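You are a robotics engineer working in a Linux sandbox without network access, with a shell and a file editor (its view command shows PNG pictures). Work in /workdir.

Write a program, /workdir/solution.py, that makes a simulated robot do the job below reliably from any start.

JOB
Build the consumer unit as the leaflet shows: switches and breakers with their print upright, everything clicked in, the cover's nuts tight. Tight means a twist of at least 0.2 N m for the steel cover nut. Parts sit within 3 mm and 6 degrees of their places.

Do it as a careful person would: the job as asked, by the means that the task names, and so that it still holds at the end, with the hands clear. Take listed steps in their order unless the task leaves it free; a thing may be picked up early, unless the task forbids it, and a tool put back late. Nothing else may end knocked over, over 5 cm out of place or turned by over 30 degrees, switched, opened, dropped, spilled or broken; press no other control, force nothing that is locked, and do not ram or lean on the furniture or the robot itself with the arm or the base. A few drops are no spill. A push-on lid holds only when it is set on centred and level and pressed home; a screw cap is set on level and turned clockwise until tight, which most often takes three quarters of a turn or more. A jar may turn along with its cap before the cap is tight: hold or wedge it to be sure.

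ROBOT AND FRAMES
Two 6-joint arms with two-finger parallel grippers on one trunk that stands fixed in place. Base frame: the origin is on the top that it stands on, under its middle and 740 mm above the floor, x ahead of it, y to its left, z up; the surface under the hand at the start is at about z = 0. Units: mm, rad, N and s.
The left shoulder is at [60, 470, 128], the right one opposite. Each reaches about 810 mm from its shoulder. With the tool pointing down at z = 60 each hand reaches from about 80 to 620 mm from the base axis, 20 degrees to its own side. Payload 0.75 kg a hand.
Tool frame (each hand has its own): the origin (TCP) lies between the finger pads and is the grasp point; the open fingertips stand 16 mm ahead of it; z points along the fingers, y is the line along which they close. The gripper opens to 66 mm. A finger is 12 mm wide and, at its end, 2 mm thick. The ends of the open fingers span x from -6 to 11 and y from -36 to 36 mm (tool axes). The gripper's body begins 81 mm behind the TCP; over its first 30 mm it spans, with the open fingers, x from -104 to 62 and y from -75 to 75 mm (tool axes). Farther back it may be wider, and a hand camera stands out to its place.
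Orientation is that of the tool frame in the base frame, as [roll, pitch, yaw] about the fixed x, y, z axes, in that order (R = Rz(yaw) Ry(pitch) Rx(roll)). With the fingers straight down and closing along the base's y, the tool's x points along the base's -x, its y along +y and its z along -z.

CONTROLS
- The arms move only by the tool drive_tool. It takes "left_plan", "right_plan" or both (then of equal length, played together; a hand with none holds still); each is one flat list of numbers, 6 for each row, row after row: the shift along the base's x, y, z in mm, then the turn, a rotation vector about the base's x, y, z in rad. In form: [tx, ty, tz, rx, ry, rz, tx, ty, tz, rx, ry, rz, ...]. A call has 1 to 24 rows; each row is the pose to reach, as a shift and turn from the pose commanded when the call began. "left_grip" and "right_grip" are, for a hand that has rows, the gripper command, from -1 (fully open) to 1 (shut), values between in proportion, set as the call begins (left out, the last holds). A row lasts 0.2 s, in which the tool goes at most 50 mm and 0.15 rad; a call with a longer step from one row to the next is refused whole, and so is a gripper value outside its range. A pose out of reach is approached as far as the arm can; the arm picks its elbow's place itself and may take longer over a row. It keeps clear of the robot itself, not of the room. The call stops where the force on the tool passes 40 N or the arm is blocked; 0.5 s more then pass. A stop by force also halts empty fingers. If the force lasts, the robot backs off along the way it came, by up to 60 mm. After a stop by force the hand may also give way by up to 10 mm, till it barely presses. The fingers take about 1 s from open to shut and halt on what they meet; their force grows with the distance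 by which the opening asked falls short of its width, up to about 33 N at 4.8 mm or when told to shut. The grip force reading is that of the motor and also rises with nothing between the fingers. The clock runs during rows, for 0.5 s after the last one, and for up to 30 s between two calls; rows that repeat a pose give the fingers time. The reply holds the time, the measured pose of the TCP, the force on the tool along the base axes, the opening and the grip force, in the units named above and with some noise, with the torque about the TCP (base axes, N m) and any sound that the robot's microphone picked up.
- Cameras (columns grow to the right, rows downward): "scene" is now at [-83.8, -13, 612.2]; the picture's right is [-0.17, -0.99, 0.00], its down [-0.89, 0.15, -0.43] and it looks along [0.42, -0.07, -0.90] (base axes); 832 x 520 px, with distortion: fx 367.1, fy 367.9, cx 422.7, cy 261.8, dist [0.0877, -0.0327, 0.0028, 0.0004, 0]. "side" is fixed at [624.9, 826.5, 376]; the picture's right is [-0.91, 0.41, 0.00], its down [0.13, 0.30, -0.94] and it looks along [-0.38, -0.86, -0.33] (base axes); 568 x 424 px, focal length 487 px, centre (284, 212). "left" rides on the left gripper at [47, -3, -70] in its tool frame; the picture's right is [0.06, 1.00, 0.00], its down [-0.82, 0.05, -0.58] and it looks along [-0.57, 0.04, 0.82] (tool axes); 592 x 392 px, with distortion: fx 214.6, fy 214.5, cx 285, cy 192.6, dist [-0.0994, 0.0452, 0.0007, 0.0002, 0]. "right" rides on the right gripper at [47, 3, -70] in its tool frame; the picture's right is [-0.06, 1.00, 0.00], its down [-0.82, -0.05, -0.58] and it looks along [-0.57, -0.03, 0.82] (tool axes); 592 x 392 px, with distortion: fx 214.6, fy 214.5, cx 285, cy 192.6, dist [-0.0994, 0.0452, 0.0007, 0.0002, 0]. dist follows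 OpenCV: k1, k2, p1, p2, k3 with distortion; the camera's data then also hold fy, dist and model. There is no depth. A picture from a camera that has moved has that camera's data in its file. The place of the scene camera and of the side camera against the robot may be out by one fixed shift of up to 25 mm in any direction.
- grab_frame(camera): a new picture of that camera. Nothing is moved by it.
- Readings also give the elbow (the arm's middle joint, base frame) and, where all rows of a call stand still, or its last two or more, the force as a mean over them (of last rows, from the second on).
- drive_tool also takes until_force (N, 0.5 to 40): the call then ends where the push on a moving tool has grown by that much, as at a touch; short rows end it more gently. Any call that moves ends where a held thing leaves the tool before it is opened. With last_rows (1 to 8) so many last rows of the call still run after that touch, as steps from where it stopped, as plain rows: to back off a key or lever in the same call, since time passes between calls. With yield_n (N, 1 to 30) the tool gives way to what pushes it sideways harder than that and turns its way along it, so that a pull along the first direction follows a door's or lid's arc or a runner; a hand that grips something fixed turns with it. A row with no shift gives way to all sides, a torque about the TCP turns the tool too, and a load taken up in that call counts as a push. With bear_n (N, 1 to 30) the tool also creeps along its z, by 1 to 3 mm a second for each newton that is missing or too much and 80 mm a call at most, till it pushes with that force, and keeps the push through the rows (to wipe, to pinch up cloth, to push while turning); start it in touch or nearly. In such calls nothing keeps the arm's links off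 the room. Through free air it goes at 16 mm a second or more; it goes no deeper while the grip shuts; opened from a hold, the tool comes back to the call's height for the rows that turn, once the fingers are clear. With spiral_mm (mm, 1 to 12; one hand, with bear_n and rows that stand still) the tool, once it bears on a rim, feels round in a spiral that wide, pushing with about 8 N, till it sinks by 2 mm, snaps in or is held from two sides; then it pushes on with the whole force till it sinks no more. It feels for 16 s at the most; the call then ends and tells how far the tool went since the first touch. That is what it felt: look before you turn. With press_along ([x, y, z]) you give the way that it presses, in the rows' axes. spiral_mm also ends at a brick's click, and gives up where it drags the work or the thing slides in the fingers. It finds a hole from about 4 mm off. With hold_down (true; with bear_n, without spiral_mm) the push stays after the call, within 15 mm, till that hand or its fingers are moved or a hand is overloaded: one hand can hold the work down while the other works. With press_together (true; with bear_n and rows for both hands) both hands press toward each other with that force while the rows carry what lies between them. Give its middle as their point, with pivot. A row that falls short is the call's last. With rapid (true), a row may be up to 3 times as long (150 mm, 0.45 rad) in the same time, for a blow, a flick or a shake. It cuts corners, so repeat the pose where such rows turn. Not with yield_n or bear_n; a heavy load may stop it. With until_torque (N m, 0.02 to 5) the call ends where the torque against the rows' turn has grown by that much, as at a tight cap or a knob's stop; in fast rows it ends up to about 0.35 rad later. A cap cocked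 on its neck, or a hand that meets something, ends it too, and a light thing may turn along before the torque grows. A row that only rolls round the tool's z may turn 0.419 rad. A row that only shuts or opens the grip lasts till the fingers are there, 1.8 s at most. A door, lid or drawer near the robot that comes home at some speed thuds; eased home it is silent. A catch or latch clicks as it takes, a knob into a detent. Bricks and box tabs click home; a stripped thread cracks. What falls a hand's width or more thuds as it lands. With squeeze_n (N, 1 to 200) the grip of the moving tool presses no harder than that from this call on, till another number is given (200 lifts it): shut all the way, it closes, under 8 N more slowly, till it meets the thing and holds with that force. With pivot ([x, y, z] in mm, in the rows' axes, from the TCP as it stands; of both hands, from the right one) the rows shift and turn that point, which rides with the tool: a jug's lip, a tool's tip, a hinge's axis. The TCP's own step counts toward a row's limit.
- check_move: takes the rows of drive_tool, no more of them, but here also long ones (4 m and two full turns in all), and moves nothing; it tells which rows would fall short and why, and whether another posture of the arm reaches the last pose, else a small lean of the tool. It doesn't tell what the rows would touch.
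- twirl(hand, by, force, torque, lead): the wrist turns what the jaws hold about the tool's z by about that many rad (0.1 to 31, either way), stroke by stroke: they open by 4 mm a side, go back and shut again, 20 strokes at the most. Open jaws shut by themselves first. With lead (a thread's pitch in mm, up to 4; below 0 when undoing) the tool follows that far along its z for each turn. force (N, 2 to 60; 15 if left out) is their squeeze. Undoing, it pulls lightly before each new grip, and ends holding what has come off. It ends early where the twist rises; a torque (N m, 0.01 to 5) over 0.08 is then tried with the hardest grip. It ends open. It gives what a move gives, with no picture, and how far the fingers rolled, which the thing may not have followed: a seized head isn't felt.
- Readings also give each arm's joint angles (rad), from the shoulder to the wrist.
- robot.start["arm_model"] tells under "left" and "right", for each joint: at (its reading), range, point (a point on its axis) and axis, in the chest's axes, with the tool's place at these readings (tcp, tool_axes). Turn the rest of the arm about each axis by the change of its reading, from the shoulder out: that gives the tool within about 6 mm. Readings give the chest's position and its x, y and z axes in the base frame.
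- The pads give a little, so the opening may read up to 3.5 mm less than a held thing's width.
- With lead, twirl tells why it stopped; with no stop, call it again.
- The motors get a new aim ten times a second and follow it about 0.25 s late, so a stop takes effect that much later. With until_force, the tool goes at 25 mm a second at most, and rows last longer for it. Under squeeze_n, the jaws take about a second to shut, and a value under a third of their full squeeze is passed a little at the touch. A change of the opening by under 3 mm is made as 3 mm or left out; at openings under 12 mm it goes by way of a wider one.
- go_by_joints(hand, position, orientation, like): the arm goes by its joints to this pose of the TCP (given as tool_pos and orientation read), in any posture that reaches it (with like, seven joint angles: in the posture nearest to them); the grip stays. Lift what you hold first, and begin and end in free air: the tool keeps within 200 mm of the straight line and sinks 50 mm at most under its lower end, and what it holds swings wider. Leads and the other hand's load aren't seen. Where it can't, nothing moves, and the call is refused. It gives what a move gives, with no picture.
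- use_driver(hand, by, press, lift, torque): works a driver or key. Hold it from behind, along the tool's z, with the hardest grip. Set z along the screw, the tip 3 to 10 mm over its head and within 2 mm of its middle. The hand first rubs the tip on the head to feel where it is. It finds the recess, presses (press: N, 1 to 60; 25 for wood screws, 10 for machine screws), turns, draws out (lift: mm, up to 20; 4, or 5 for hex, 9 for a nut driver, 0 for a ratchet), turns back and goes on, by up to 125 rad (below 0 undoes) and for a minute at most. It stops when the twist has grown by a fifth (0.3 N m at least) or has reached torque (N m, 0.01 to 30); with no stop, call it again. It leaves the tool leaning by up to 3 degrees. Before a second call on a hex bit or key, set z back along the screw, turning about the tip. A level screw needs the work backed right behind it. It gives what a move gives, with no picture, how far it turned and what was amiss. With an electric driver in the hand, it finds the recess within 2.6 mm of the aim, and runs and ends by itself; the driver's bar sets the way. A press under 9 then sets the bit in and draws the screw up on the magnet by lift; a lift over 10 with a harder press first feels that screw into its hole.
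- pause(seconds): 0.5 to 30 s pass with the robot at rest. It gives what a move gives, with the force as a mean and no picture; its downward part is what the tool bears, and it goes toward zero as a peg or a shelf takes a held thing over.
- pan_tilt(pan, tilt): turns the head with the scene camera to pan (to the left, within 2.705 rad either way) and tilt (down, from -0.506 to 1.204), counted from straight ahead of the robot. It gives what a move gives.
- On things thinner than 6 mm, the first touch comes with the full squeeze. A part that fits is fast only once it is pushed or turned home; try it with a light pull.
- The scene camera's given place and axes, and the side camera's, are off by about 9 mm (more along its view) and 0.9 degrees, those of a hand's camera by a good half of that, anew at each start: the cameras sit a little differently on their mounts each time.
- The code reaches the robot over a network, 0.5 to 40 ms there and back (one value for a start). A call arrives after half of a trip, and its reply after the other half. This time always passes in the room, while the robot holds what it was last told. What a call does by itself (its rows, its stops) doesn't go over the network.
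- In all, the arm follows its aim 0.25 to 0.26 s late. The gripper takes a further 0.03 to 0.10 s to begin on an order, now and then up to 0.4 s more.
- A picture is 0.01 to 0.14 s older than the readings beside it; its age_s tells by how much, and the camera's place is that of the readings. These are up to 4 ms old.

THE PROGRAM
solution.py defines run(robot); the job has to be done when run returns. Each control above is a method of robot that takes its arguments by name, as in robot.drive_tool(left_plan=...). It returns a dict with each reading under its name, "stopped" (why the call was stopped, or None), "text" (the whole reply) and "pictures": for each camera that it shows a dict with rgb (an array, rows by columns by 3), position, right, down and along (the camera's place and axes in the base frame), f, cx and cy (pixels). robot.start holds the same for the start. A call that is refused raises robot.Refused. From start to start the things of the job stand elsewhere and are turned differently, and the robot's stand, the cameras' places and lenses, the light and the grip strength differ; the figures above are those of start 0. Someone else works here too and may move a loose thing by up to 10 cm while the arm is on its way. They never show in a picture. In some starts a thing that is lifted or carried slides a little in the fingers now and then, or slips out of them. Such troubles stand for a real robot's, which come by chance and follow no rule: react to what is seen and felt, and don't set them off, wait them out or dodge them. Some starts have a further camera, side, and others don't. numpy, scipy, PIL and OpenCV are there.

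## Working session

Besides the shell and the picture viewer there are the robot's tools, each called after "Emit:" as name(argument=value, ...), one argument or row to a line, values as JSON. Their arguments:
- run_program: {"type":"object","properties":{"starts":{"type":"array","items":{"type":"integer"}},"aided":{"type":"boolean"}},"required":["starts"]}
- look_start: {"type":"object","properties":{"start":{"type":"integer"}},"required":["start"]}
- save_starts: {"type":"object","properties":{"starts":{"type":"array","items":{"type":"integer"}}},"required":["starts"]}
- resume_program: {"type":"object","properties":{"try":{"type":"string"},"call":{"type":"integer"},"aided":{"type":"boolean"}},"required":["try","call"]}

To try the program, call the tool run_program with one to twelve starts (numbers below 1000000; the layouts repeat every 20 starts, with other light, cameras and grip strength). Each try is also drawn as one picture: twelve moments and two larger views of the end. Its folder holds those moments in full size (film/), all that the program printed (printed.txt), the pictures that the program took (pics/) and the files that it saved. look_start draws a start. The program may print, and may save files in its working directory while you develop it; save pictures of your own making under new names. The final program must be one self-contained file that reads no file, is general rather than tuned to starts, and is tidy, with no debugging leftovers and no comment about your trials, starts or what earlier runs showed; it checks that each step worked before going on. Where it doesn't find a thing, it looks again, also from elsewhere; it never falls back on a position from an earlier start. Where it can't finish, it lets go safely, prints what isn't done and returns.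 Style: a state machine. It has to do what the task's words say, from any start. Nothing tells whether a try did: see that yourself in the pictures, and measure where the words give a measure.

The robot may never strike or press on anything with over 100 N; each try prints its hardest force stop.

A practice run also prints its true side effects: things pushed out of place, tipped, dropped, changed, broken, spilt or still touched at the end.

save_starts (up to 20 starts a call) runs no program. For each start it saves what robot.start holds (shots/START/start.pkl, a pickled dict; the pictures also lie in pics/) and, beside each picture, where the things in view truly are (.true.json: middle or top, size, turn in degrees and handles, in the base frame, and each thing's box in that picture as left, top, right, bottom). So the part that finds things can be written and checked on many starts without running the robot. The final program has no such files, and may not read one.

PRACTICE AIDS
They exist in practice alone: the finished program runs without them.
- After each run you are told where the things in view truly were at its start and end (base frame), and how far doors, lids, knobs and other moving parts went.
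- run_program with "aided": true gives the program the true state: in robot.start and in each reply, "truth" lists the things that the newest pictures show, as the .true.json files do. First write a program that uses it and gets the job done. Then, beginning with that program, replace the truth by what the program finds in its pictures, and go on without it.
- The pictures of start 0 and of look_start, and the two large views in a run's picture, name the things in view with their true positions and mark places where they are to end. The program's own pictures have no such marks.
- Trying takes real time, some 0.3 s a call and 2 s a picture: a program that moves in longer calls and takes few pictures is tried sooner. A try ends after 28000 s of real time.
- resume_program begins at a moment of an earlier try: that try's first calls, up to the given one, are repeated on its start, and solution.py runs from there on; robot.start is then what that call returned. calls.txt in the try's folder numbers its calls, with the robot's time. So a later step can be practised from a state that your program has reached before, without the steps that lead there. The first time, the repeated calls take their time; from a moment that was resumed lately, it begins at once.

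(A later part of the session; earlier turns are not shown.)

View /workdir/tmp/a.png

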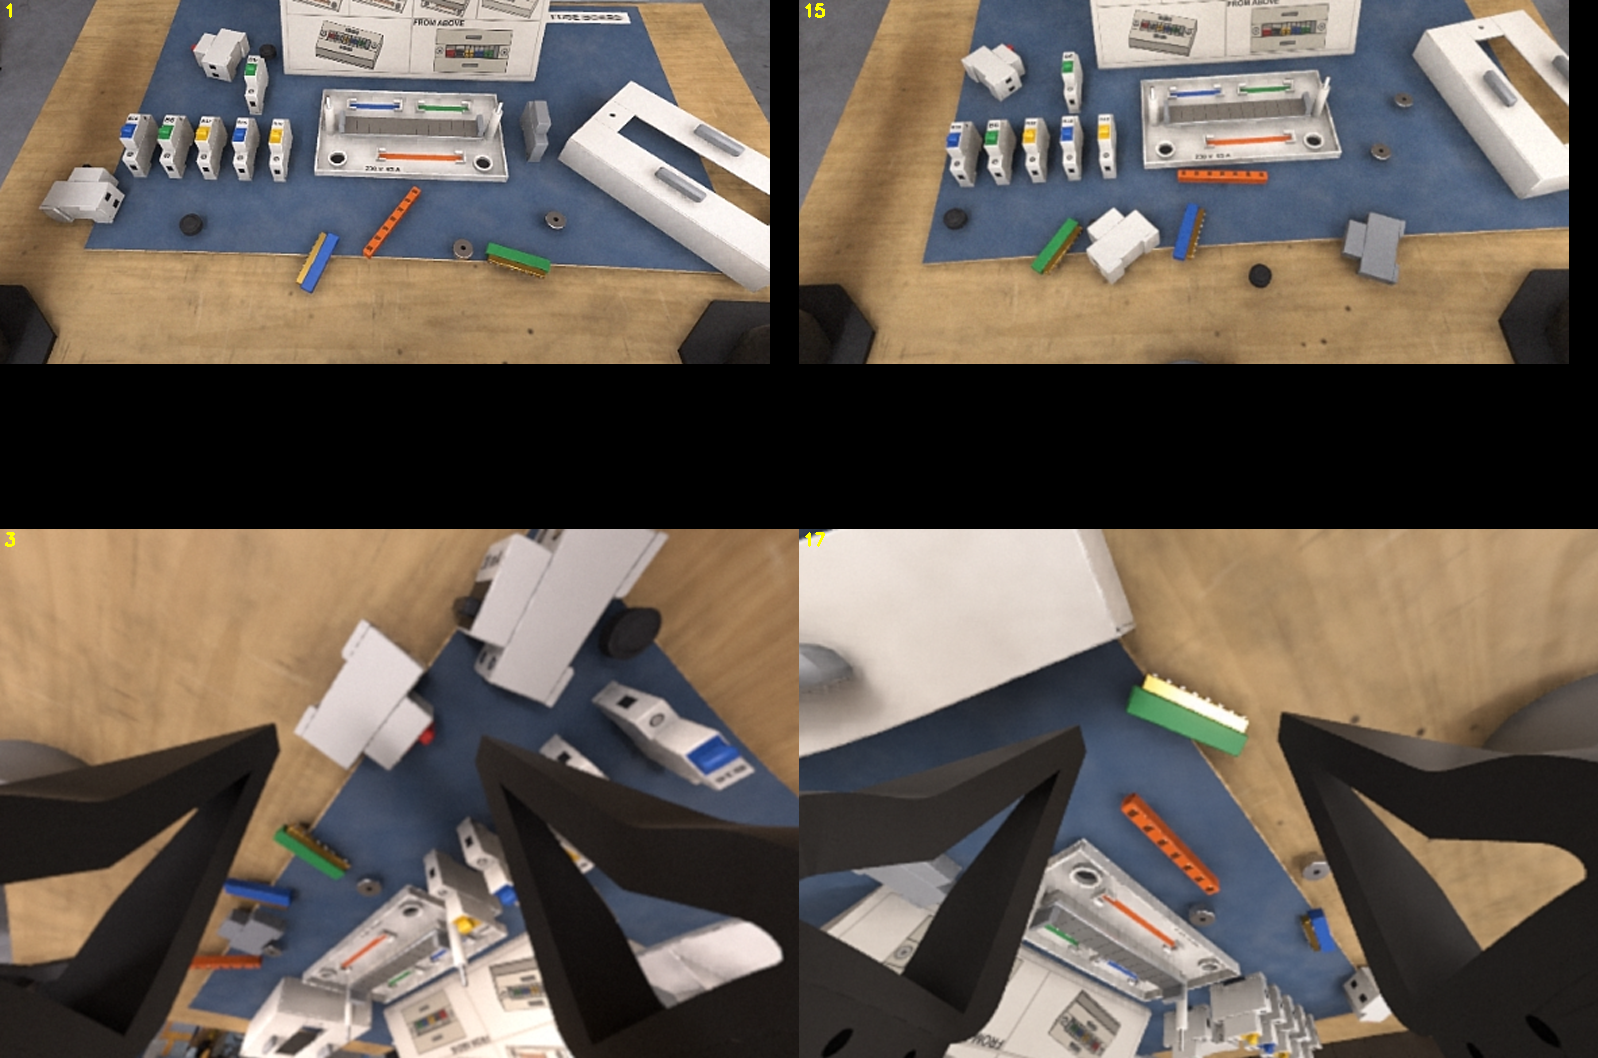

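```bash
cd /workdir; wc -l src/*.py dev/*.py
```

```text
   126 src/a_geometry.py
   158 src/b_solids.py
    73 src/c0_arm.py
    68 src/c1_gripper.py
    88 src/c2_parts.py
   113 src/c3_kinds.py
   311 src/d_vision.py
   101 src/e_belief.py
   294 src/f_view.py
   132 src/g_room.py
   159 src/h_plan.py
   252 src/i_arm.py
   268 src/j_job.py
    33 dev/devrun.py
     3 dev/ed.py
    66 dev/hooks.py
    70 dev/k0.py
    34 dev/k1.py
    34 dev/mk.py
    15 dev/mont.py
    90 dev/pf.py
    58 dev/pm.py
    62 dev/replay.py
    10 dev/watch.py
    10 dev/x_survey.py
    18 dev/x_survey_replay.py
  2646 total
```

```bash
cd /workdir; cat src/a_geometry.py src/b_solids.py
```

```text
"""Builds the consumer unit that the leaflet shows.

The parts are found by fitting solid models to the edges in the pictures; the same fits calibrate
the soft arms while they work. A planner strings picks, hand-overs and set-downs together until a
hand holds a part the way it goes in, and a state machine carries that out and checks each step.
Lengths are in mm, angles in rad, poses are 4 x 4 matrices.
"""
import collections
import functools
import itertools
import math
from math import pi, radians

import cv2
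import numpy as np
from numpy.linalg import norm
from scipy.sparse import csr_matrix
from scipy.sparse.csgraph import dijkstra
from scipy.spatial import ConvexHull
from scipy.spatial.transform import Rotation

cv2.setNumThreads(1)


# ---------------------------------------------------------------- poses

UP = np.array([0.0, 0.0, 1.0])


def rot_x(a):
    c, s = math.cos(a), math.sin(a)
    return np.array([[1, 0, 0], [0, c, -s], [0, s, c]])


def rot_y(a):
    c, s = math.cos(a), math.sin(a)
    return np.array([[c, 0, s], [0, 1, 0], [-s, 0, c]])


def rot_z(a):
    c, s = math.cos(a), math.sin(a)
    return np.array([[c, -s, 0], [s, c, 0], [0, 0, 1]])


def rot(vector):
    return cv2.Rodrigues(np.asarray(vector, float))[0]


def turn_of(R):
    """The rotation vector of a rotation matrix."""
    v = np.array([R[2, 1] - R[1, 2], R[0, 2] - R[2, 0], R[1, 0] - R[0, 1]]) / 2
    s, c = norm(v), (R[0, 0] + R[1, 1] + R[2, 2] - 1) / 2
    if c < -0.9:
        return Rotation.from_matrix(R[:3, :3]).as_rotvec()
    return v * (math.atan2(s, c) / s) if s > 1e-9 else v


def pose(R=None, p=(0, 0, 0)):
    T = np.eye(4)
    if R is not None:
        T[:3, :3] = R
    T[:3, 3] = p
    return T


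def inverse(T):
    return pose(T[:3, :3].T, -T[:3, :3].T @ T[:3, 3])


def apply(T, points):
    return np.asarray(points, float) @ T[:3, :3].T + T[:3, 3]


def shifted(T, by):
    return pose(T[:3, :3], T[:3, 3] + by)


def nudged(T, step):
    """T shifted by step[:3] and turned about its own origin by step[3:], in the outer axes."""
    return pose(rot(step[3:]) @ T[:3, :3], T[:3, 3] + step[:3])


def difference(A, B):
    """The step that nudges B into A."""
    return np.concatenate([A[:3, 3] - B[:3, 3], turn_of(A[:3, :3] @ B[:3, :3].T)])


def sizes(shift, turn):
    """A step's six sizes, from mm and degrees."""
    return np.concatenate([np.ones(3) * shift, np.radians(np.ones(3) * turn)])


def spread(shift, turn):
    """A pose's covariance from its standard deviations, in mm and degrees."""
    return np.diag(sizes(shift, turn) ** 2)


def blend(A, B, share):
    return nudged(A, difference(B, A) * share)


def skew(v):
    return np.array([[0, -v[2], v[1]], [v[2], 0, -v[0]], [-v[1], v[0], 0]])


def unit(v):
    return v / (norm(v, axis=-1, keepdims=True) + 1e-12)


def wrapped(a):
    return (a + pi) % (2 * pi) - pi


def heading(v):
    return math.atan2(v[1], v[0])


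def rot_between(a, b):
    """The shortest rotation that takes the direction a to b."""
    axis = np.cross(a, b)
    return rot(unit(axis) * math.atan2(norm(axis), np.dot(a, b)))


def thinned(points, pitch):
    """One of the points from each cube of that size."""
    return points[np.unique(np.round(points / pitch), axis=0, return_index=True)[1]]


# ---------------------------------------------------------------- solid models

# A material's look under white light: the logs of red and of blue over green, how far these may
# stray, the range of its brightest channel, and how telling it is.
MATERIALS = {
    'white': (0.00, 0.00, 0.05, 80, 300, 1),
    'grey': (-0.02, 0.04, 0.045, 50, 200, 1),
    'rail': (0.01, 0.00, 0.05, 60, 185, 1),
    'black': (0.00, 0.03, 0.055, 0, 75, 1.5),
    'steel': (0.02, 0.00, 0.06, 30, 300, 1),
    'brass': (0.16, -0.52, 0.18, 45, 300, 1.5),
    'copper': (0.45, -0.35, 0.17, 40, 300, 1.5),
    'orange': (0.62, -0.52, 0.15, 55, 300, 2),
    'red': (0.95, -0.10, 0.22, 50, 300, 3),
    'yellow': (0.15, -1.10, 0.26, 105, 300, 3),
    'green': (-0.68, -0.45, 0.19, 35, 240, 2),
    'blue': (-0.40, 0.55, 0.12, 55, 300, 2),
    'mat': (-0.17, 0.21, 0.05, 35, 185, 0),
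    'wood': (0.15, -0.33, 0.09, 50, 300, 0),
    'robot': (0.00, 0.00, 0.12, 0, 135, 0),
}
MATERIAL = {name: i for i, name in enumerate(MATERIALS)}
LOOKS = np.array(list(MATERIALS.values()), np.float32)
NOTHING = -1


def box(x, y, z, material):
    return np.array(list(itertools.product(x, y, z)), float), material


def slab(x, profile, material):
    """A convex profile in y and z, drawn out along x."""
    return np.array([(a, y, z) for a in x for y, z in profile], float), material


def lathe(x, y, profile, material, sides=20):
    """A convex profile of radius and z, turned about the upright through x, y."""
    angles = np.arange(sides) * 2 * pi / sides
    wider = 1 + (pi / sides) ** 2 / 3
    return np.array([(x + r * wider * math.cos(a), y + r * wider * math.sin(a), z)
                     for r, z in profile for a in angles]), material


def ring(x, y, profile, material, sides=16):
    angles = np.arange(sides + 1) * 2 * pi / sides
    wider = 1 + (pi / sides) ** 2 / 3
    return [(np.array([(x + r * wider * math.cos(a), y + r * wider * math.sin(a), z)
                       for r, z in profile for a in angles[i:i + 2]]), material) for i in range(sides)]


def blocks_of(solids):
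    """The lowest and highest corner of each solid that is more than a coat of paint."""
    return np.array([(corners.min(0), corners.max(0)) for corners, _ in solids if np.ptp(corners, axis=0).min() > 1.5])


def facets(corners):
    """The planes, the edges and the triangles of a convex solid."""
    hull = ConvexHull(corners)
    planes, of_triangle = [], []
    for equation in hull.equations:
        same = [i for i, p in enumerate(planes) if np.abs(p - equation).max() < 1e-5]
        of_triangle.append(same[0] if same else len(planes))
        if not same:
            planes.append(equation)
    edges = []
    for i, (triangle, neighbours) in enumerate(zip(hull.simplices, hull.neighbors)):
        for k, j in enumerate(neighbours):
            if i < j and of_triangle[i] != of_triangle[j]:
                edges.append((corners[np.delete(triangle, k)], hull.equations[i, :3], hull.equations[j, :3]))
    return np.array(planes), edges, [(corners[t], e[:3]) for t, e in zip(hull.simplices, hull.equations)]


class Shape:
    """A union of convex solids, with points spread over its edges, its faces and lines drawn on top."""

    def __init__(self, solids, pitch=1.2, lowest=-np.inf, lines=()):
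        def strewn(a, b, left, right):
            n = max(1, round(norm(b - a) / pitch))
            return [(*(a + (b - a) * (i + 0.5) / n), *((b - a) / n), *left, *right) for i in range(n)]

        planes, first, paint, face_rows = [], [], [], []
        edge_rows = [row for ends in lines for row in strewn(*np.array(ends, float), UP, UP)]
        draw = np.random.default_rng(0)
        for corners, material in solids:
            own, edges, triangles = facets(corners)
            first.append(len(paint))
            planes.append(own)
            paint += [MATERIAL[material]] * len(own)
            for ends, left, right in edges:
                edge_rows += strewn(*ends, left, right)
            for (a, b, c), normal in triangles:
                n = int(norm(np.cross(b - a, c - a)) / 2 / (2.5 * pitch) ** 2 + draw.random())
                face_rows += [(*p, *normal, MATERIAL[material])
                              for p in draw.dirichlet((1, 1, 1), n) @ np.array([a, b, c])]
        self.solids = solids
        self.planes = np.vstack(planes).astype(np.float32)
        self.first, self.paint = np.array(first), np.array(paint)
        self.corners = np.vstack([corners for corners, _ in solids])
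        self.low, self.high = self.corners.min(0), self.corners.max(0)
        self.middle, self.radius = (self.low + self.high) / 2, norm(self.high - self.low) / 2
        self.solid_middle = np.array([(c.min(0) + c.max(0)) / 2 for c, _ in solids])
        self.solid_radius = np.array([norm(c.max(0) - c.min(0)) / 2 for c, _ in solids])
        self.hull = self.corners[ConvexHull(self.corners).vertices]
        edge_rows, face_rows = np.array(edge_rows), np.array(face_rows)
        edge_rows = edge_rows[(self.distance(edge_rows[:, :3]) > -0.05) & (edge_rows[:, 2] > lowest)]
        face_rows = face_rows[self.distance(face_rows[:, :3] + 0.05 * face_rows[:, 3:6]) > 0]
        # Any first few of the face points are a fair sample, with more than their share on small patches.
        counts = np.bincount(face_rows[:, 6].astype(int))[face_rows[:, 6].astype(int)]
        face_rows = face_rows[np.argsort(draw.random(len(face_rows)) * counts ** 0.5)]
        self.edge, self.run, self.left, self.right = np.split(edge_rows, 4, axis=1)
        self.drawn = (self.left == self.right).all(1)
        self.sharp = self.drawn | ((self.left * self.right).sum(1) < math.cos(radians(28)))
        self.edge_lot = np.arange(len(self.edge)) * 0.6180339887 % 1
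        self.face, self.face_normal = face_rows[:, :3], face_rows[:, 3:6]
        self.face_paint, self.face_area = face_rows[:, 6].astype(int), (2.5 * pitch) ** 2

    def distance(self, points):
        """Roughly how far points lie outside the shape; below zero inside."""
        return functools.reduce(np.minimum, ((planes[:, :3] @ points.T + planes[:, 3:]).max(0)
                                             for planes in np.split(self.planes, self.first[1:])))

    def cast(self, eye, rays):
        """Where unit rays from the eye first meet the shape: the distance and the plane."""
        depth, plane = np.full(len(rays), np.inf, np.float32), np.zeros(len(rays), int)
        offset = self.solid_middle - eye
        along = rays @ offset.T
        near = ((offset ** 2).sum(1) - along ** 2 < self.solid_radius ** 2) & (along > -self.solid_radius)
        ends = np.append(self.first[1:], len(self.planes))
        heights = self.planes[:, :3] @ eye + self.planes[:, 3]
        for k in np.flatnonzero(near.any(0)):
            which, own = np.flatnonzero(near[:, k]), slice(self.first[k], ends[k])
            slope = self.planes[own, :3] @ rays[which].T + 1e-12
            at = -heights[own, None] / slope
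            entering = np.where(slope < 0, at, -np.inf)
            enter, leave = entering.max(0), np.where(slope > 0, at, np.inf).min(0)
            hit = (enter < leave) & (enter > 0) & (enter < depth[which])
            depth[which[hit]] = enter[hit]
            plane[which[hit]] = entering[:, hit].argmax(0) + self.first[k]
        return depth, plane


def cast(placed, rays):
    """Casts unit rays from a camera into shapes placed in its frame: distance, material, normal."""
    depth, paint = np.full(len(rays), np.inf, np.float32), np.full(len(rays), NOTHING)
    normal = np.zeros((len(rays), 3))
    for shape, T in placed:
        middle = apply(T, shape.middle)
        along = rays @ middle
        which = np.flatnonzero((middle @ middle - along ** 2 < shape.radius ** 2) & (along > -shape.radius))
        if len(which):
            reach, plane = shape.cast(-T[:3, :3].T @ T[:3, 3], rays[which] @ T[:3, :3])
            nearer = reach < depth[which]
            which, plane = which[nearer], plane[nearer]
            depth[which], paint[which] = reach[nearer], shape.paint[plane]
            normal[which] = shape.planes[plane, :3] @ T[:3, :3].T
    return depth, paint, normal
```

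```bash
cd /workdir; cat src/c0_arm.py src/c1_gripper.py src/c2_parts.py src/c3_kinds.py
```

```text
# ---------------------------------------------------------------- the arms' kinematics

SHOULDERS = {'left': np.array([60.0, 470.0, 128.3]), 'right': np.array([60.0, -470.0, 128.3])}
UPPER_ARM, FOREARM, HAND = np.array([60.0, 0.0, 300.0]), 300.0, 199.7
TOOL_AXES = np.array([[0.0, 0, 1], [0, 1, 0], [-1, 0, 0]])
# The joint angles used here: inside the joints' ranges, and away from a straight elbow or wrist.
LOWEST = np.array([-2.0, -1.6, 0.52, -2.9, 0.3, -2.92])
HIGHEST = np.array([2.0, 1.15, 2.95, 2.9, 2.1, 2.92])


def turns(angles, axis):
    """Rotation matrices about the x, y or z axis for an array of angles."""
    R = np.zeros(np.shape(angles) + (3, 3))
    i, j = (axis + 1) % 3, (axis + 2) % 3
    R[..., axis, axis], R[..., i, i], R[..., j, i] = 1, np.cos(angles), np.sin(angles)
    R[..., j, j], R[..., i, j] = R[..., i, i], -R[..., j, i]
    return R


class Posture:
    """Where an arm's joints and tool are at the joint angles q, or at an array of them."""

    def __init__(self, side, q):
        q = np.moveaxis(np.asarray(q, float), -1, 0)
        upper = turns(q[0], 2) @ turns(q[1], 1)
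        fore = upper @ turns(q[2] - pi / 2, 1)
        hand = fore @ turns(q[3], 0) @ turns(q[4], 1)
        self.shoulder = SHOULDERS[side] + 0 * upper[..., 0]
        self.elbow = self.shoulder + upper @ UPPER_ARM
        self.wrist = self.elbow + fore[..., 0] * FOREARM
        self.forearm = fore
        self.axes = [UP, upper[..., 1], upper[..., 1], fore[..., 0], hand[..., 1], hand[..., 0]]
        self.tool = np.zeros(q.shape[1:] + (4, 4))
        self.tool[..., :3, :3] = hand @ turns(q[5], 0) @ TOOL_AXES
        self.tool[..., :3, 3], self.tool[..., 3, 3] = self.wrist + hand[..., 0] * HAND, 1

    def jacobian(self, point):
        """How a point that rides on the tool shifts and turns with each joint."""
        pivots = np.array([self.shoulder, self.shoulder, self.elbow, self.wrist, self.wrist, self.wrist])
        return np.hstack([np.cross(self.axes, point - pivots), self.axes]).T

    def loads(self):
        """The torques, in N m, that the arm's own weight puts on its joints."""
        links = ((2, 8, (self.shoulder + self.elbow) / 2), (4, 8, (self.elbow + self.wrist) / 2),
                 (6, 6, self.wrist + 70 * self.tool[:3, 2] - 8 * self.tool[:3, 0]))
        return sum(-weight * self.jacobian(middle)[2] * (np.arange(6) < joints) for joints, weight, middle in links) / 1000


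def joints_for(side, tools):
    """The joint angles, elbow up, for a pose of the tool or an array of them."""
    wrist = tools[..., :3, 3] - HAND * tools[..., :3, 2] - SHOULDERS[side]
    reach, upper = norm(wrist, axis=-1), norm(UPPER_ARM)
    waist = np.arctan2(wrist[..., 1], wrist[..., 0])
    rise = np.arcsin(wrist[..., 2] / reach) + np.arccos(np.clip(
        (upper ** 2 + reach ** 2 - FOREARM ** 2) / (2 * upper * reach), -1, 1))
    pitch = np.arccos(np.clip((reach ** 2 - upper ** 2 - FOREARM ** 2) / (2 * upper * FOREARM), -1, 1)) - rise
    shoulder = math.atan2(UPPER_ARM[2], UPPER_ARM[0]) - rise
    rest = turns(-pitch, 1) @ turns(-waist, 2) @ tools[..., :3, :3] @ TOOL_AXES.T
    return np.stack([waist, shoulder, pitch - shoulder + pi / 2, np.arctan2(rest[..., 1, 0], -rest[..., 2, 0]),
                     np.arccos(np.clip(rest[..., 0, 0], -1, 1)), np.arctan2(rest[..., 0, 1], rest[..., 0, 2])], -1)


def leeway(q):
    """How far joint angles are from the ends of their ranges, and the hand from the forearm; below zero outside."""
    folded = HIGHEST[4] + 0.45 * np.minimum(np.cos(q[..., 5]), 0) - q[..., 4]
    return np.minimum(np.minimum(q - LOWEST, HIGHEST - q).min(-1), folded)


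def pointing(facing, lean=0.0):
    """A tool that points down, its camera looking along a heading, its fingers leaning that way."""
    return rot_z(facing) @ rot_y(-lean) @ np.diag([-1.0, 1.0, -1.0])


# ---------------------------------------------------------------- the gripper, in its tool frame

TIP = np.array([2.5, 0.0, 16.0])
OPEN = 66.0
SIDES = (-1, 1)


def finger_solids(opening):
    """Both fingers: two struts each that meet in the tip, and the root behind them."""
    apex = [(0.8, 0.1, 16), (0.8, 1.0, 16), (0.8, 1.85, -1.5), (0.8, 7.9, -1.5)]
    struts = [apex + [(7.6, 0.1, 16), (7.6, 1.0, 16), (17.35, 5.3, -36), (17.65, 24.5, -36),
                      (7.8, 5.3, -36), (7.8, 24.5, -36)],
              apex + [(-2.6, 0.1, 16), (-2.6, 1.0, 16), (-21.3, 5.2, -36), (-21.3, 20.8, -36),
                      (-10.8, 5.2, -36), (-10.8, 20.8, -36)]]
    roots = [[(x, y, z) for y in (5.3, 26.5) for x, z in outline] for outline in (
        ((7.8, -36), (17.5, -36), (24.5, -43), (27, -51), (25, -59), (18, -62)),
        ((-10.8, -36), (-21.3, -36), (-27, -52), (-25, -60), (-18, -62)),
        ((-20, -57), (20, -57), (-20, -78), (20, -78)))]
    return [((np.array(corners) + (0, opening / 2, 0)) * (1, side, 1), 'robot')
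            for side in (1, -1) for corners in struts + roots]


@functools.lru_cache(maxsize=None)
def finger_shape(opening):
    return Shape(finger_solids(opening), pitch=0.7, lowest=-31)


def fingers(opening):
    return finger_shape(round(opening * 2) / 2)


# The rail, the motor, the blind housing and the camera.
HAND_BODY = [box((-30, 20), (-76, 76), (-108, -76), 'robot'), box((-38, 22), (-25, 25), (-200, -105), 'robot'),
             box((-106, -36), (-23, 23), (-140, -86), 'robot'), box((20, 64), (-17, 17), (-102, -64), 'robot')]
HAND_SHAPE = Shape(HAND_BODY, pitch=10)
FOREARM_SHAPE = Shape([box((-40, FOREARM + 35), (-42, 42), (-32, 32), 'robot')], pitch=20)


def finger_section(back):
    """A finger's extent in x, and outward from its tip's inner face, that far behind its tip."""
    return ((max(-2.6 - 0.36 * back, -27), 7.6 + 0.19 * back + 9 * (back > 55)),
            (min(0.1 * back, 5.3), min(1 + 0.42 * back, 26.5)))


@functools.lru_cache(maxsize=None)
def hand_beads(opening):
    """Spheres, as rows of x, y, z and radius, that stand for the hand where it must keep clear of things."""
    beads = []
    for back, side in itertools.product((0, 5, 11, 18, 26, 35, 45, 56, 68), SIDES):
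        (x0, x1), (y0, y1), r = *finger_section(back), 0.07 * back
        beads += [(x, side * (opening / 2 + y), TIP[2] - back, r)
                  for x in np.linspace(x0 + r, x1 - r, 3) for y in (y0 + r, y1 - r)]
    for corners, _ in HAND_BODY:
        counts = np.round(np.ptp(corners, axis=0) / 24).astype(int)
        cell = np.ptp(corners, axis=0) / counts
        beads += [(*(corners.min(0) + cell * (np.array(i) + 0.5)), norm(cell) / 2) for i in np.ndindex(*counts)]
    return np.array(beads)


def hand_blocks(opening):
    """Boxes that stand for the hand where it is in the other hand's way."""
    solids = list(HAND_BODY)
    for (near, far), side in itertools.product(itertools.pairwise((0, 7, 15, 25, 38, 54, 94)), SIDES):
        x, y = finger_section(far)
        solids.append(box(x, (side * opening / 2, side * (opening / 2 + y[1])), (TIP[2] - near, TIP[2] - far), 'robot'))
    return blocks_of(solids)


# ---------------------------------------------------------------- the parts, z up from their undersides

MAT_TOP = 9.0
FLOOR = 4.3
BAR_SEATS = {'orange': (15.7, -41.9, 62), 'green': (54.9, 55.9, 40), 'blue': (-54.9, 55.9, 40)}
HOLES = ((-108, -52), (108, -52))
STUDS = ((-122, 0), (122, 0))


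def bench_solids():
    """The mat, and the leaflet that leans on its stand."""
    c, s = math.cos(radians(60)), math.sin(radians(60))
    sheet = [(122 + a * c + b * s, 3 + a * s - b * c) for a in (0, 300) for b in (0, 3)]
    return [box((-428, 428), (-204, 324), (-0.2, 0), 'mat'), box((-428, 428), (-204, 324), (-MAT_TOP, -0.2), 'wood'),
            slab((-210, 210), sheet, 'white')]


def base_solids():
    solids = [box((-140, 140), (-80, 80), (0, FLOOR), 'white'),
              box((-107.4, 107.4), (-16.75, 16.75), (FLOOR, 23.5), 'white'),
              box((-107.4, 107.4), (-16.75, 16.75), (23.5, 23.9), 'rail')]
    stop = ((99.6, 23.9), (107, 23.9), (107, 40), (102.6, 40), (99.6, 36.8))
    wall = ((0, FLOOR), (4, FLOOR), (4, 11.6), (1.8, 11.6), (0, 9.2))
    for s, stud, hole in zip(SIDES, STUDS, HOLES):
        solids += [box((-140, 140), (s * 80, s * 76.8), (0, 15.3), 'white'),
                   box((s * 140, s * 136.8), (-80, 80), (0, 15.3), 'white'),
                   (np.array([(s * x, y, z) for x, z in stop for y in (-15, 15)]), 'grey'),
                   lathe(*stud, [(7.1, FLOOR), (7.1, 63.5)], 'white'),
                   lathe(*stud, [(2.95, 63.5), (2.95, 83.3), (1.8, 85)], 'steel', 12),
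                   lathe(*hole, [(10.6, FLOOR), (10.6, FLOOR + 0.3)], 'black', 16),
                   *ring(*hole, [(10.4, FLOOR), (14.3, FLOOR), (14.3, 10.4), (10.4, 10.4)], 'white')]
    for colour, (x, y, half) in BAR_SEATS.items():
        solids.append(box((x - half, x + half), (y - 4.9, y + 4.9), (FLOOR, FLOOR + 0.3), colour))
        for s in SIDES:
            solids.append((np.array([(x + s * (half + 0.5 + a), y + b * 10.6, z) for a, z in wall for b in SIDES]), 'white'))
            solids += [slab((x + s * (half + 0.5), x + s * (half - 10.2)), [(y + b * (6.6 + a), z) for a, z in wall],
                            'white') for b in SIDES]
    return solids


def module_solids(colour, poles):
    """A breaker or switch with its print toward +y; with no colour, the blanking module."""
    half, body = 9 * poles - 0.35, 'white' if colour else 'grey'
    foot = ((18, 5.7), (41, 5.7), (18, 2.3), (19.8, 0), (41, 0))
    solids = [box((-half, half), (-41, 41), (5.7, 44), body),
              box((0.4 - half, half - 0.4), (-22.4, 22.4), (44, 66.2), body),
              *(slab((-half, half), [(s * y, z) for y, z in foot], body) for s in SIDES)]
    if colour:
        solids += [box((0.5 - half, half - 0.5), (-20.8, 4.2), (66.2, 66.4), colour),
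                   box((3.3 - half, half - 3.3), (-14.6, -7.1), (66.2, 74.1), colour)]
        for s, x in itertools.product(SIDES, 18 * np.arange(poles) - 9 * (poles - 1)):
            solids += [lathe(x, s * 32.1, [(4.1, 44), (4.1, 44.3)], 'steel', 10),
                       box((x - 3.7, x + 3.7), (s * 41, s * 41.2), (21.8, 30.7), 'black')]
    return solids


def bar_solids(colour):
    return [box((-40, 40), (-6, 6), (0, 15), colour), box((-36.3, 36.3), (-4.2, 4.2), (15, 24), 'brass'),
            *(lathe(9.2 * (i - 3.5), 0, [(2.5, 24), (2.5, 25.3)], 'steel', 8) for i in range(8))]


def busbar_solids():
    return [box((-62, 62), (-6, 6), (0, 13), 'orange'),
            *(box((x - 2.7, x + 2.7), (-3.6, 3.6), (13, 14), 'copper') for x in range(-54, 55, 18))]


def grommet_solids():
    return [lathe(0, 0, [(8.5, 0), (10, 1.5), (10, 6)], 'black'), lathe(0, 0, [(14, 6), (14, 17)], 'black', 24),
            lathe(0, 0, [(10.3, 17), (7.1, 21)], 'black')]


def nut_solids():
    return [lathe(0, 0, [(13.1, 0), (13.1, 11)], 'steel', 24), lathe(0, 0, [(3.4, -0.1), (3.4, 11.1)], 'black', 10)]


def cover_solids():
    handle = ((30, 3, 54), (27, 6, 54), (30, 3, 65), (27, 6, 65), (27, 3, 68), (27, 3, 51))
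    solids = []
    for s, stud in zip(SIDES, STUDS):
        solids += [box((-140, 140), (s * 23.8, s * 80), (49, 51), 'white'),
                   box((s * 100.3, s * 140), (-23.8, 23.8), (49, 51), 'white'),
                   box((-140, 140), (s * 77, s * 80), (0, 49), 'white'),
                   box((s * 137, s * 140), (-77, 77), (0, 49), 'white'),
                   (np.array([(a * x, s * 52 + b * y, z) for a in SIDES for b in SIDES for x, y, z in handle]), 'grey'),
                   lathe(*stud, [(3.75, 51), (3.75, 51.1)], 'black', 12)]
    return solids


X, Y, Z = np.eye(3)
Grip = collections.namedtuple('Grip', 'tool width seating')


def grips(point, closing, outward, leans, width, seats=False, rise=0, sink=0, tip=TIP):
    """Grips with the fingertips at a point, the hand leaning about the line that it closes along.

    A leaning hand holds the part farther out by up to rise, and reaches past the point by up to sink.
    """
    found = []
    for lean, flip in itertools.product(leans, SIDES):
        z, y = -rot(closing * radians(lean)) @ outward, flip * closing
        R = np.column_stack([np.cross(y, z), y, z])
        at = point + (outward * rise + z * sink) * abs(math.sin(radians(lean)))
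        found.append(Grip(pose(R, at - R @ tip), width, (lean / 30) ** 2 if seats and abs(lean) <= 45 else np.inf))
    return found


def module_grips(poles):
    """Across the nose, which seats it; across its height and across its width, to move it."""
    found = grips((0, 0, 50.5), Y, Z, range(-90, 91, 15), 44.8, True, 7)
    for x, y in itertools.product(SIDES, SIDES):
        found += grips((0, 31 * y, 22), Z, x * X, (-30, 0, 30), 44)
    for lean in range(0, 360, 45):
        outward = rot_x(radians(lean)) @ Z
        found += grips(np.array([0, 0, 28]) + 11 * outward, X, outward, [0], 18 * poles - 0.7)
    return found


def bar_grips(height, hold):
    """Across the middle, which seats it; across one end, to hand it over."""
    return grips((0, 0, hold), Y, Z, range(-45, 46, 15), 12, True, 1.5) \
        + grips((29, 0, 7), Y, Z, range(30, 181, 30), 12) + grips((-29, 0, 7), Y, Z, range(-180, -29, 30), 12) \
        + [grip for s in SIDES
           for grip in grips((28 * s, 0, height / 2), Z, X * s, (-90, -75, -60, -45, 45, 60, 75, 90), height)]


class Kind:
    """What the parts of one sort share: their shape, how they lie, and how they are held.

    ups and rare_ups are the directions that point up as they lie. same lists the turns that leave
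    them the same. entry is the height over the seat at which they first meet what guides them in.
    """

    def __init__(self, name, shape, ups, rare_ups=(), halves=(), round_=False, grips=(), entry=0, proud=1):
        self.name, self.shape, self.round, self.grips = name, shape, round_, grips
        self.entry, self.proud = entry, proud
        self.tolerance = sizes((0.7, 0.7, 1.5), (1.2, 1.2, 180 if round_ else 42 / shape.high[:2].max()))
        self.halves = [np.eye(3)] + [rot(axis * pi) for axis in halves]
        self.same = np.array([pose(R, shape.middle - R @ shape.middle) for half in self.halves
                              for R in turns(np.arange(24 if round_ else 1) * pi / 12, 2) @ half])
        self.blocks = blocks_of(shape.solids)
        self.beads = thinned(shape.edge[shape.sharp], 2 + shape.radius / 12)
        stances = []
        for i, up in enumerate([*ups, *rare_ups]):
            rest = rot_between(up, UP) if up[2] >= 0 else rot_x(pi)
            period = next(n for n in (1, 15, 30) if self.turn_between(rot_z(n * pi / 15) @ rest, rest) < 0.01)
            stances += [(rot_z(n * pi / 15) @ rest, i >= len(ups)) for n in range(period)]
        self.stances, self.rare = map(np.array, zip(*stances))
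        self.heights = self.stances[:, 2] @ shape.middle - (self.stances[:, 2] @ shape.hull.T).min(1)

    def turn_between(self, A, B):
        """The least turn that makes two orientations look the same."""
        if self.round:
            return min(math.acos(np.clip(A[:, 2] @ B @ half[:, 2], -1, 1)) for half in self.halves)
        return min(math.acos(np.clip((np.sum(A * (B @ half)) - 1) / 2, -1, 1)) for half in self.halves)

    def resting(self, R, middle, ground):
        """The pose with this orientation that has its middle over a point and touches the ground."""
        return pose(R, (*(middle[:2] - (R @ self.shape.middle)[:2]), ground - (self.shape.hull @ R[2]).min()))


def module(name, colour, poles):
    lying = [X, -X]
    return Kind(name, Shape(module_solids(colour, poles), 1.0), [Z] + lying * (poles - 1),
                lying * (2 - poles) + [Y, -Y], grips=module_grips(poles), entry=5)


def terminal_bar(name, colour):
    return Kind(name, Shape(bar_solids(colour), 0.8), [Z, Y], [-Z], [Z], grips=bar_grips(25, 9), entry=7.3)


BENCH = Kind('bench', Shape(bench_solids(), 3.0), [Z])
BASE = Kind('base', Shape(base_solids(), lines=[((x, -16, 23.9), (x, 16, 23.9)) for x in range(-81, 82, 18)]), [Z])
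COVER = Kind('cover', Shape(cover_solids(), 1.5), [Z], halves=[Z], entry=29,
             grips=grips((0, -52, 56), Y, Z, range(-45, 46, 15), 12, True, 4))
GROMMET = Kind('grommet', Shape(grommet_solids(), 0.6), [Z, X], [-Z, unit(X + Z)], round_=True, entry=6,
               grips=grips((0, 0, 11), Y, Z, range(0, 181, 15), 28, True, 1.5, 2.5))
NUT = Kind('nut', Shape(nut_solids(), 0.6), [Z], [X], [X], True, entry=18.7,
           grips=grips((0, 0, 5), Y, Z, [0], 26.2, True, tip=TIP * Z)
           + grips((0, 0, 5.5), Y, Z, range(15, 91, 15), 26.2, False, 1.5, 2))
BUSBAR = Kind('busbar', Shape(busbar_solids(), 0.8), [Z], [Y, -Z], [Z], grips=bar_grips(14, 6), entry=7.3)
EARTH_BAR, NEUTRAL_BAR = terminal_bar('earth bar', 'green'), terminal_bar('neutral bar', 'blue')
MAIN_SWITCH, TRIP_SWITCH = module('main switch', 'red', 2), module('trip switch', 'black', 2)
YELLOW, BLUE, GREEN = (module(f'{colour} breaker', colour, 1) for colour in ('yellow', 'blue', 'green'))
BLANK = Kind('blanking module', Shape(module_solids(None, 1), 1.0), [Z, X], [Y, -Z], [Z],
             grips=module_grips(1), entry=21)
BARS = (BUSBAR, EARTH_BAR, NEUTRAL_BAR)
MODULES = (MAIN_SWITCH, TRIP_SWITCH, YELLOW, BLUE, GREEN, BLANK)
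# Kinds that are searched for together, and those that differ by the colour of their levers alone.
FAMILIES = ((BASE,), (COVER,), MODULES, (BUSBAR,), (EARTH_BAR,), (NEUTRAL_BAR,), (GROMMET, NUT))
TWINS = {kind: twins for twins in (MODULES[:2], MODULES[2:5]) for kind in twins}

# The leaflet's steps: a kind of part, and its seat in the base.
STEPS = [(kind, pose(None, seat)) for kind, seat in (
    *((GROMMET, (*hole, FLOOR + 0.1)) for hole in HOLES),
    *((kind, (*seat[:2], FLOOR)) for kind, seat in zip(BARS, BAR_SEATS.values())),
    *((kind, (x, 0, 19)) for kind, x in ((MAIN_SWITCH, -81), (TRIP_SWITCH, -45), (YELLOW, -18), (YELLOW, 0), (BLUE, 18),
                                         (BLUE, 36), (GREEN, 54), (GREEN, 72), (BLANK, 90))),
    (COVER, (0, 0, 15.3)),
    *((NUT, (*stud, 66.3)) for stud in STUDS))]
```

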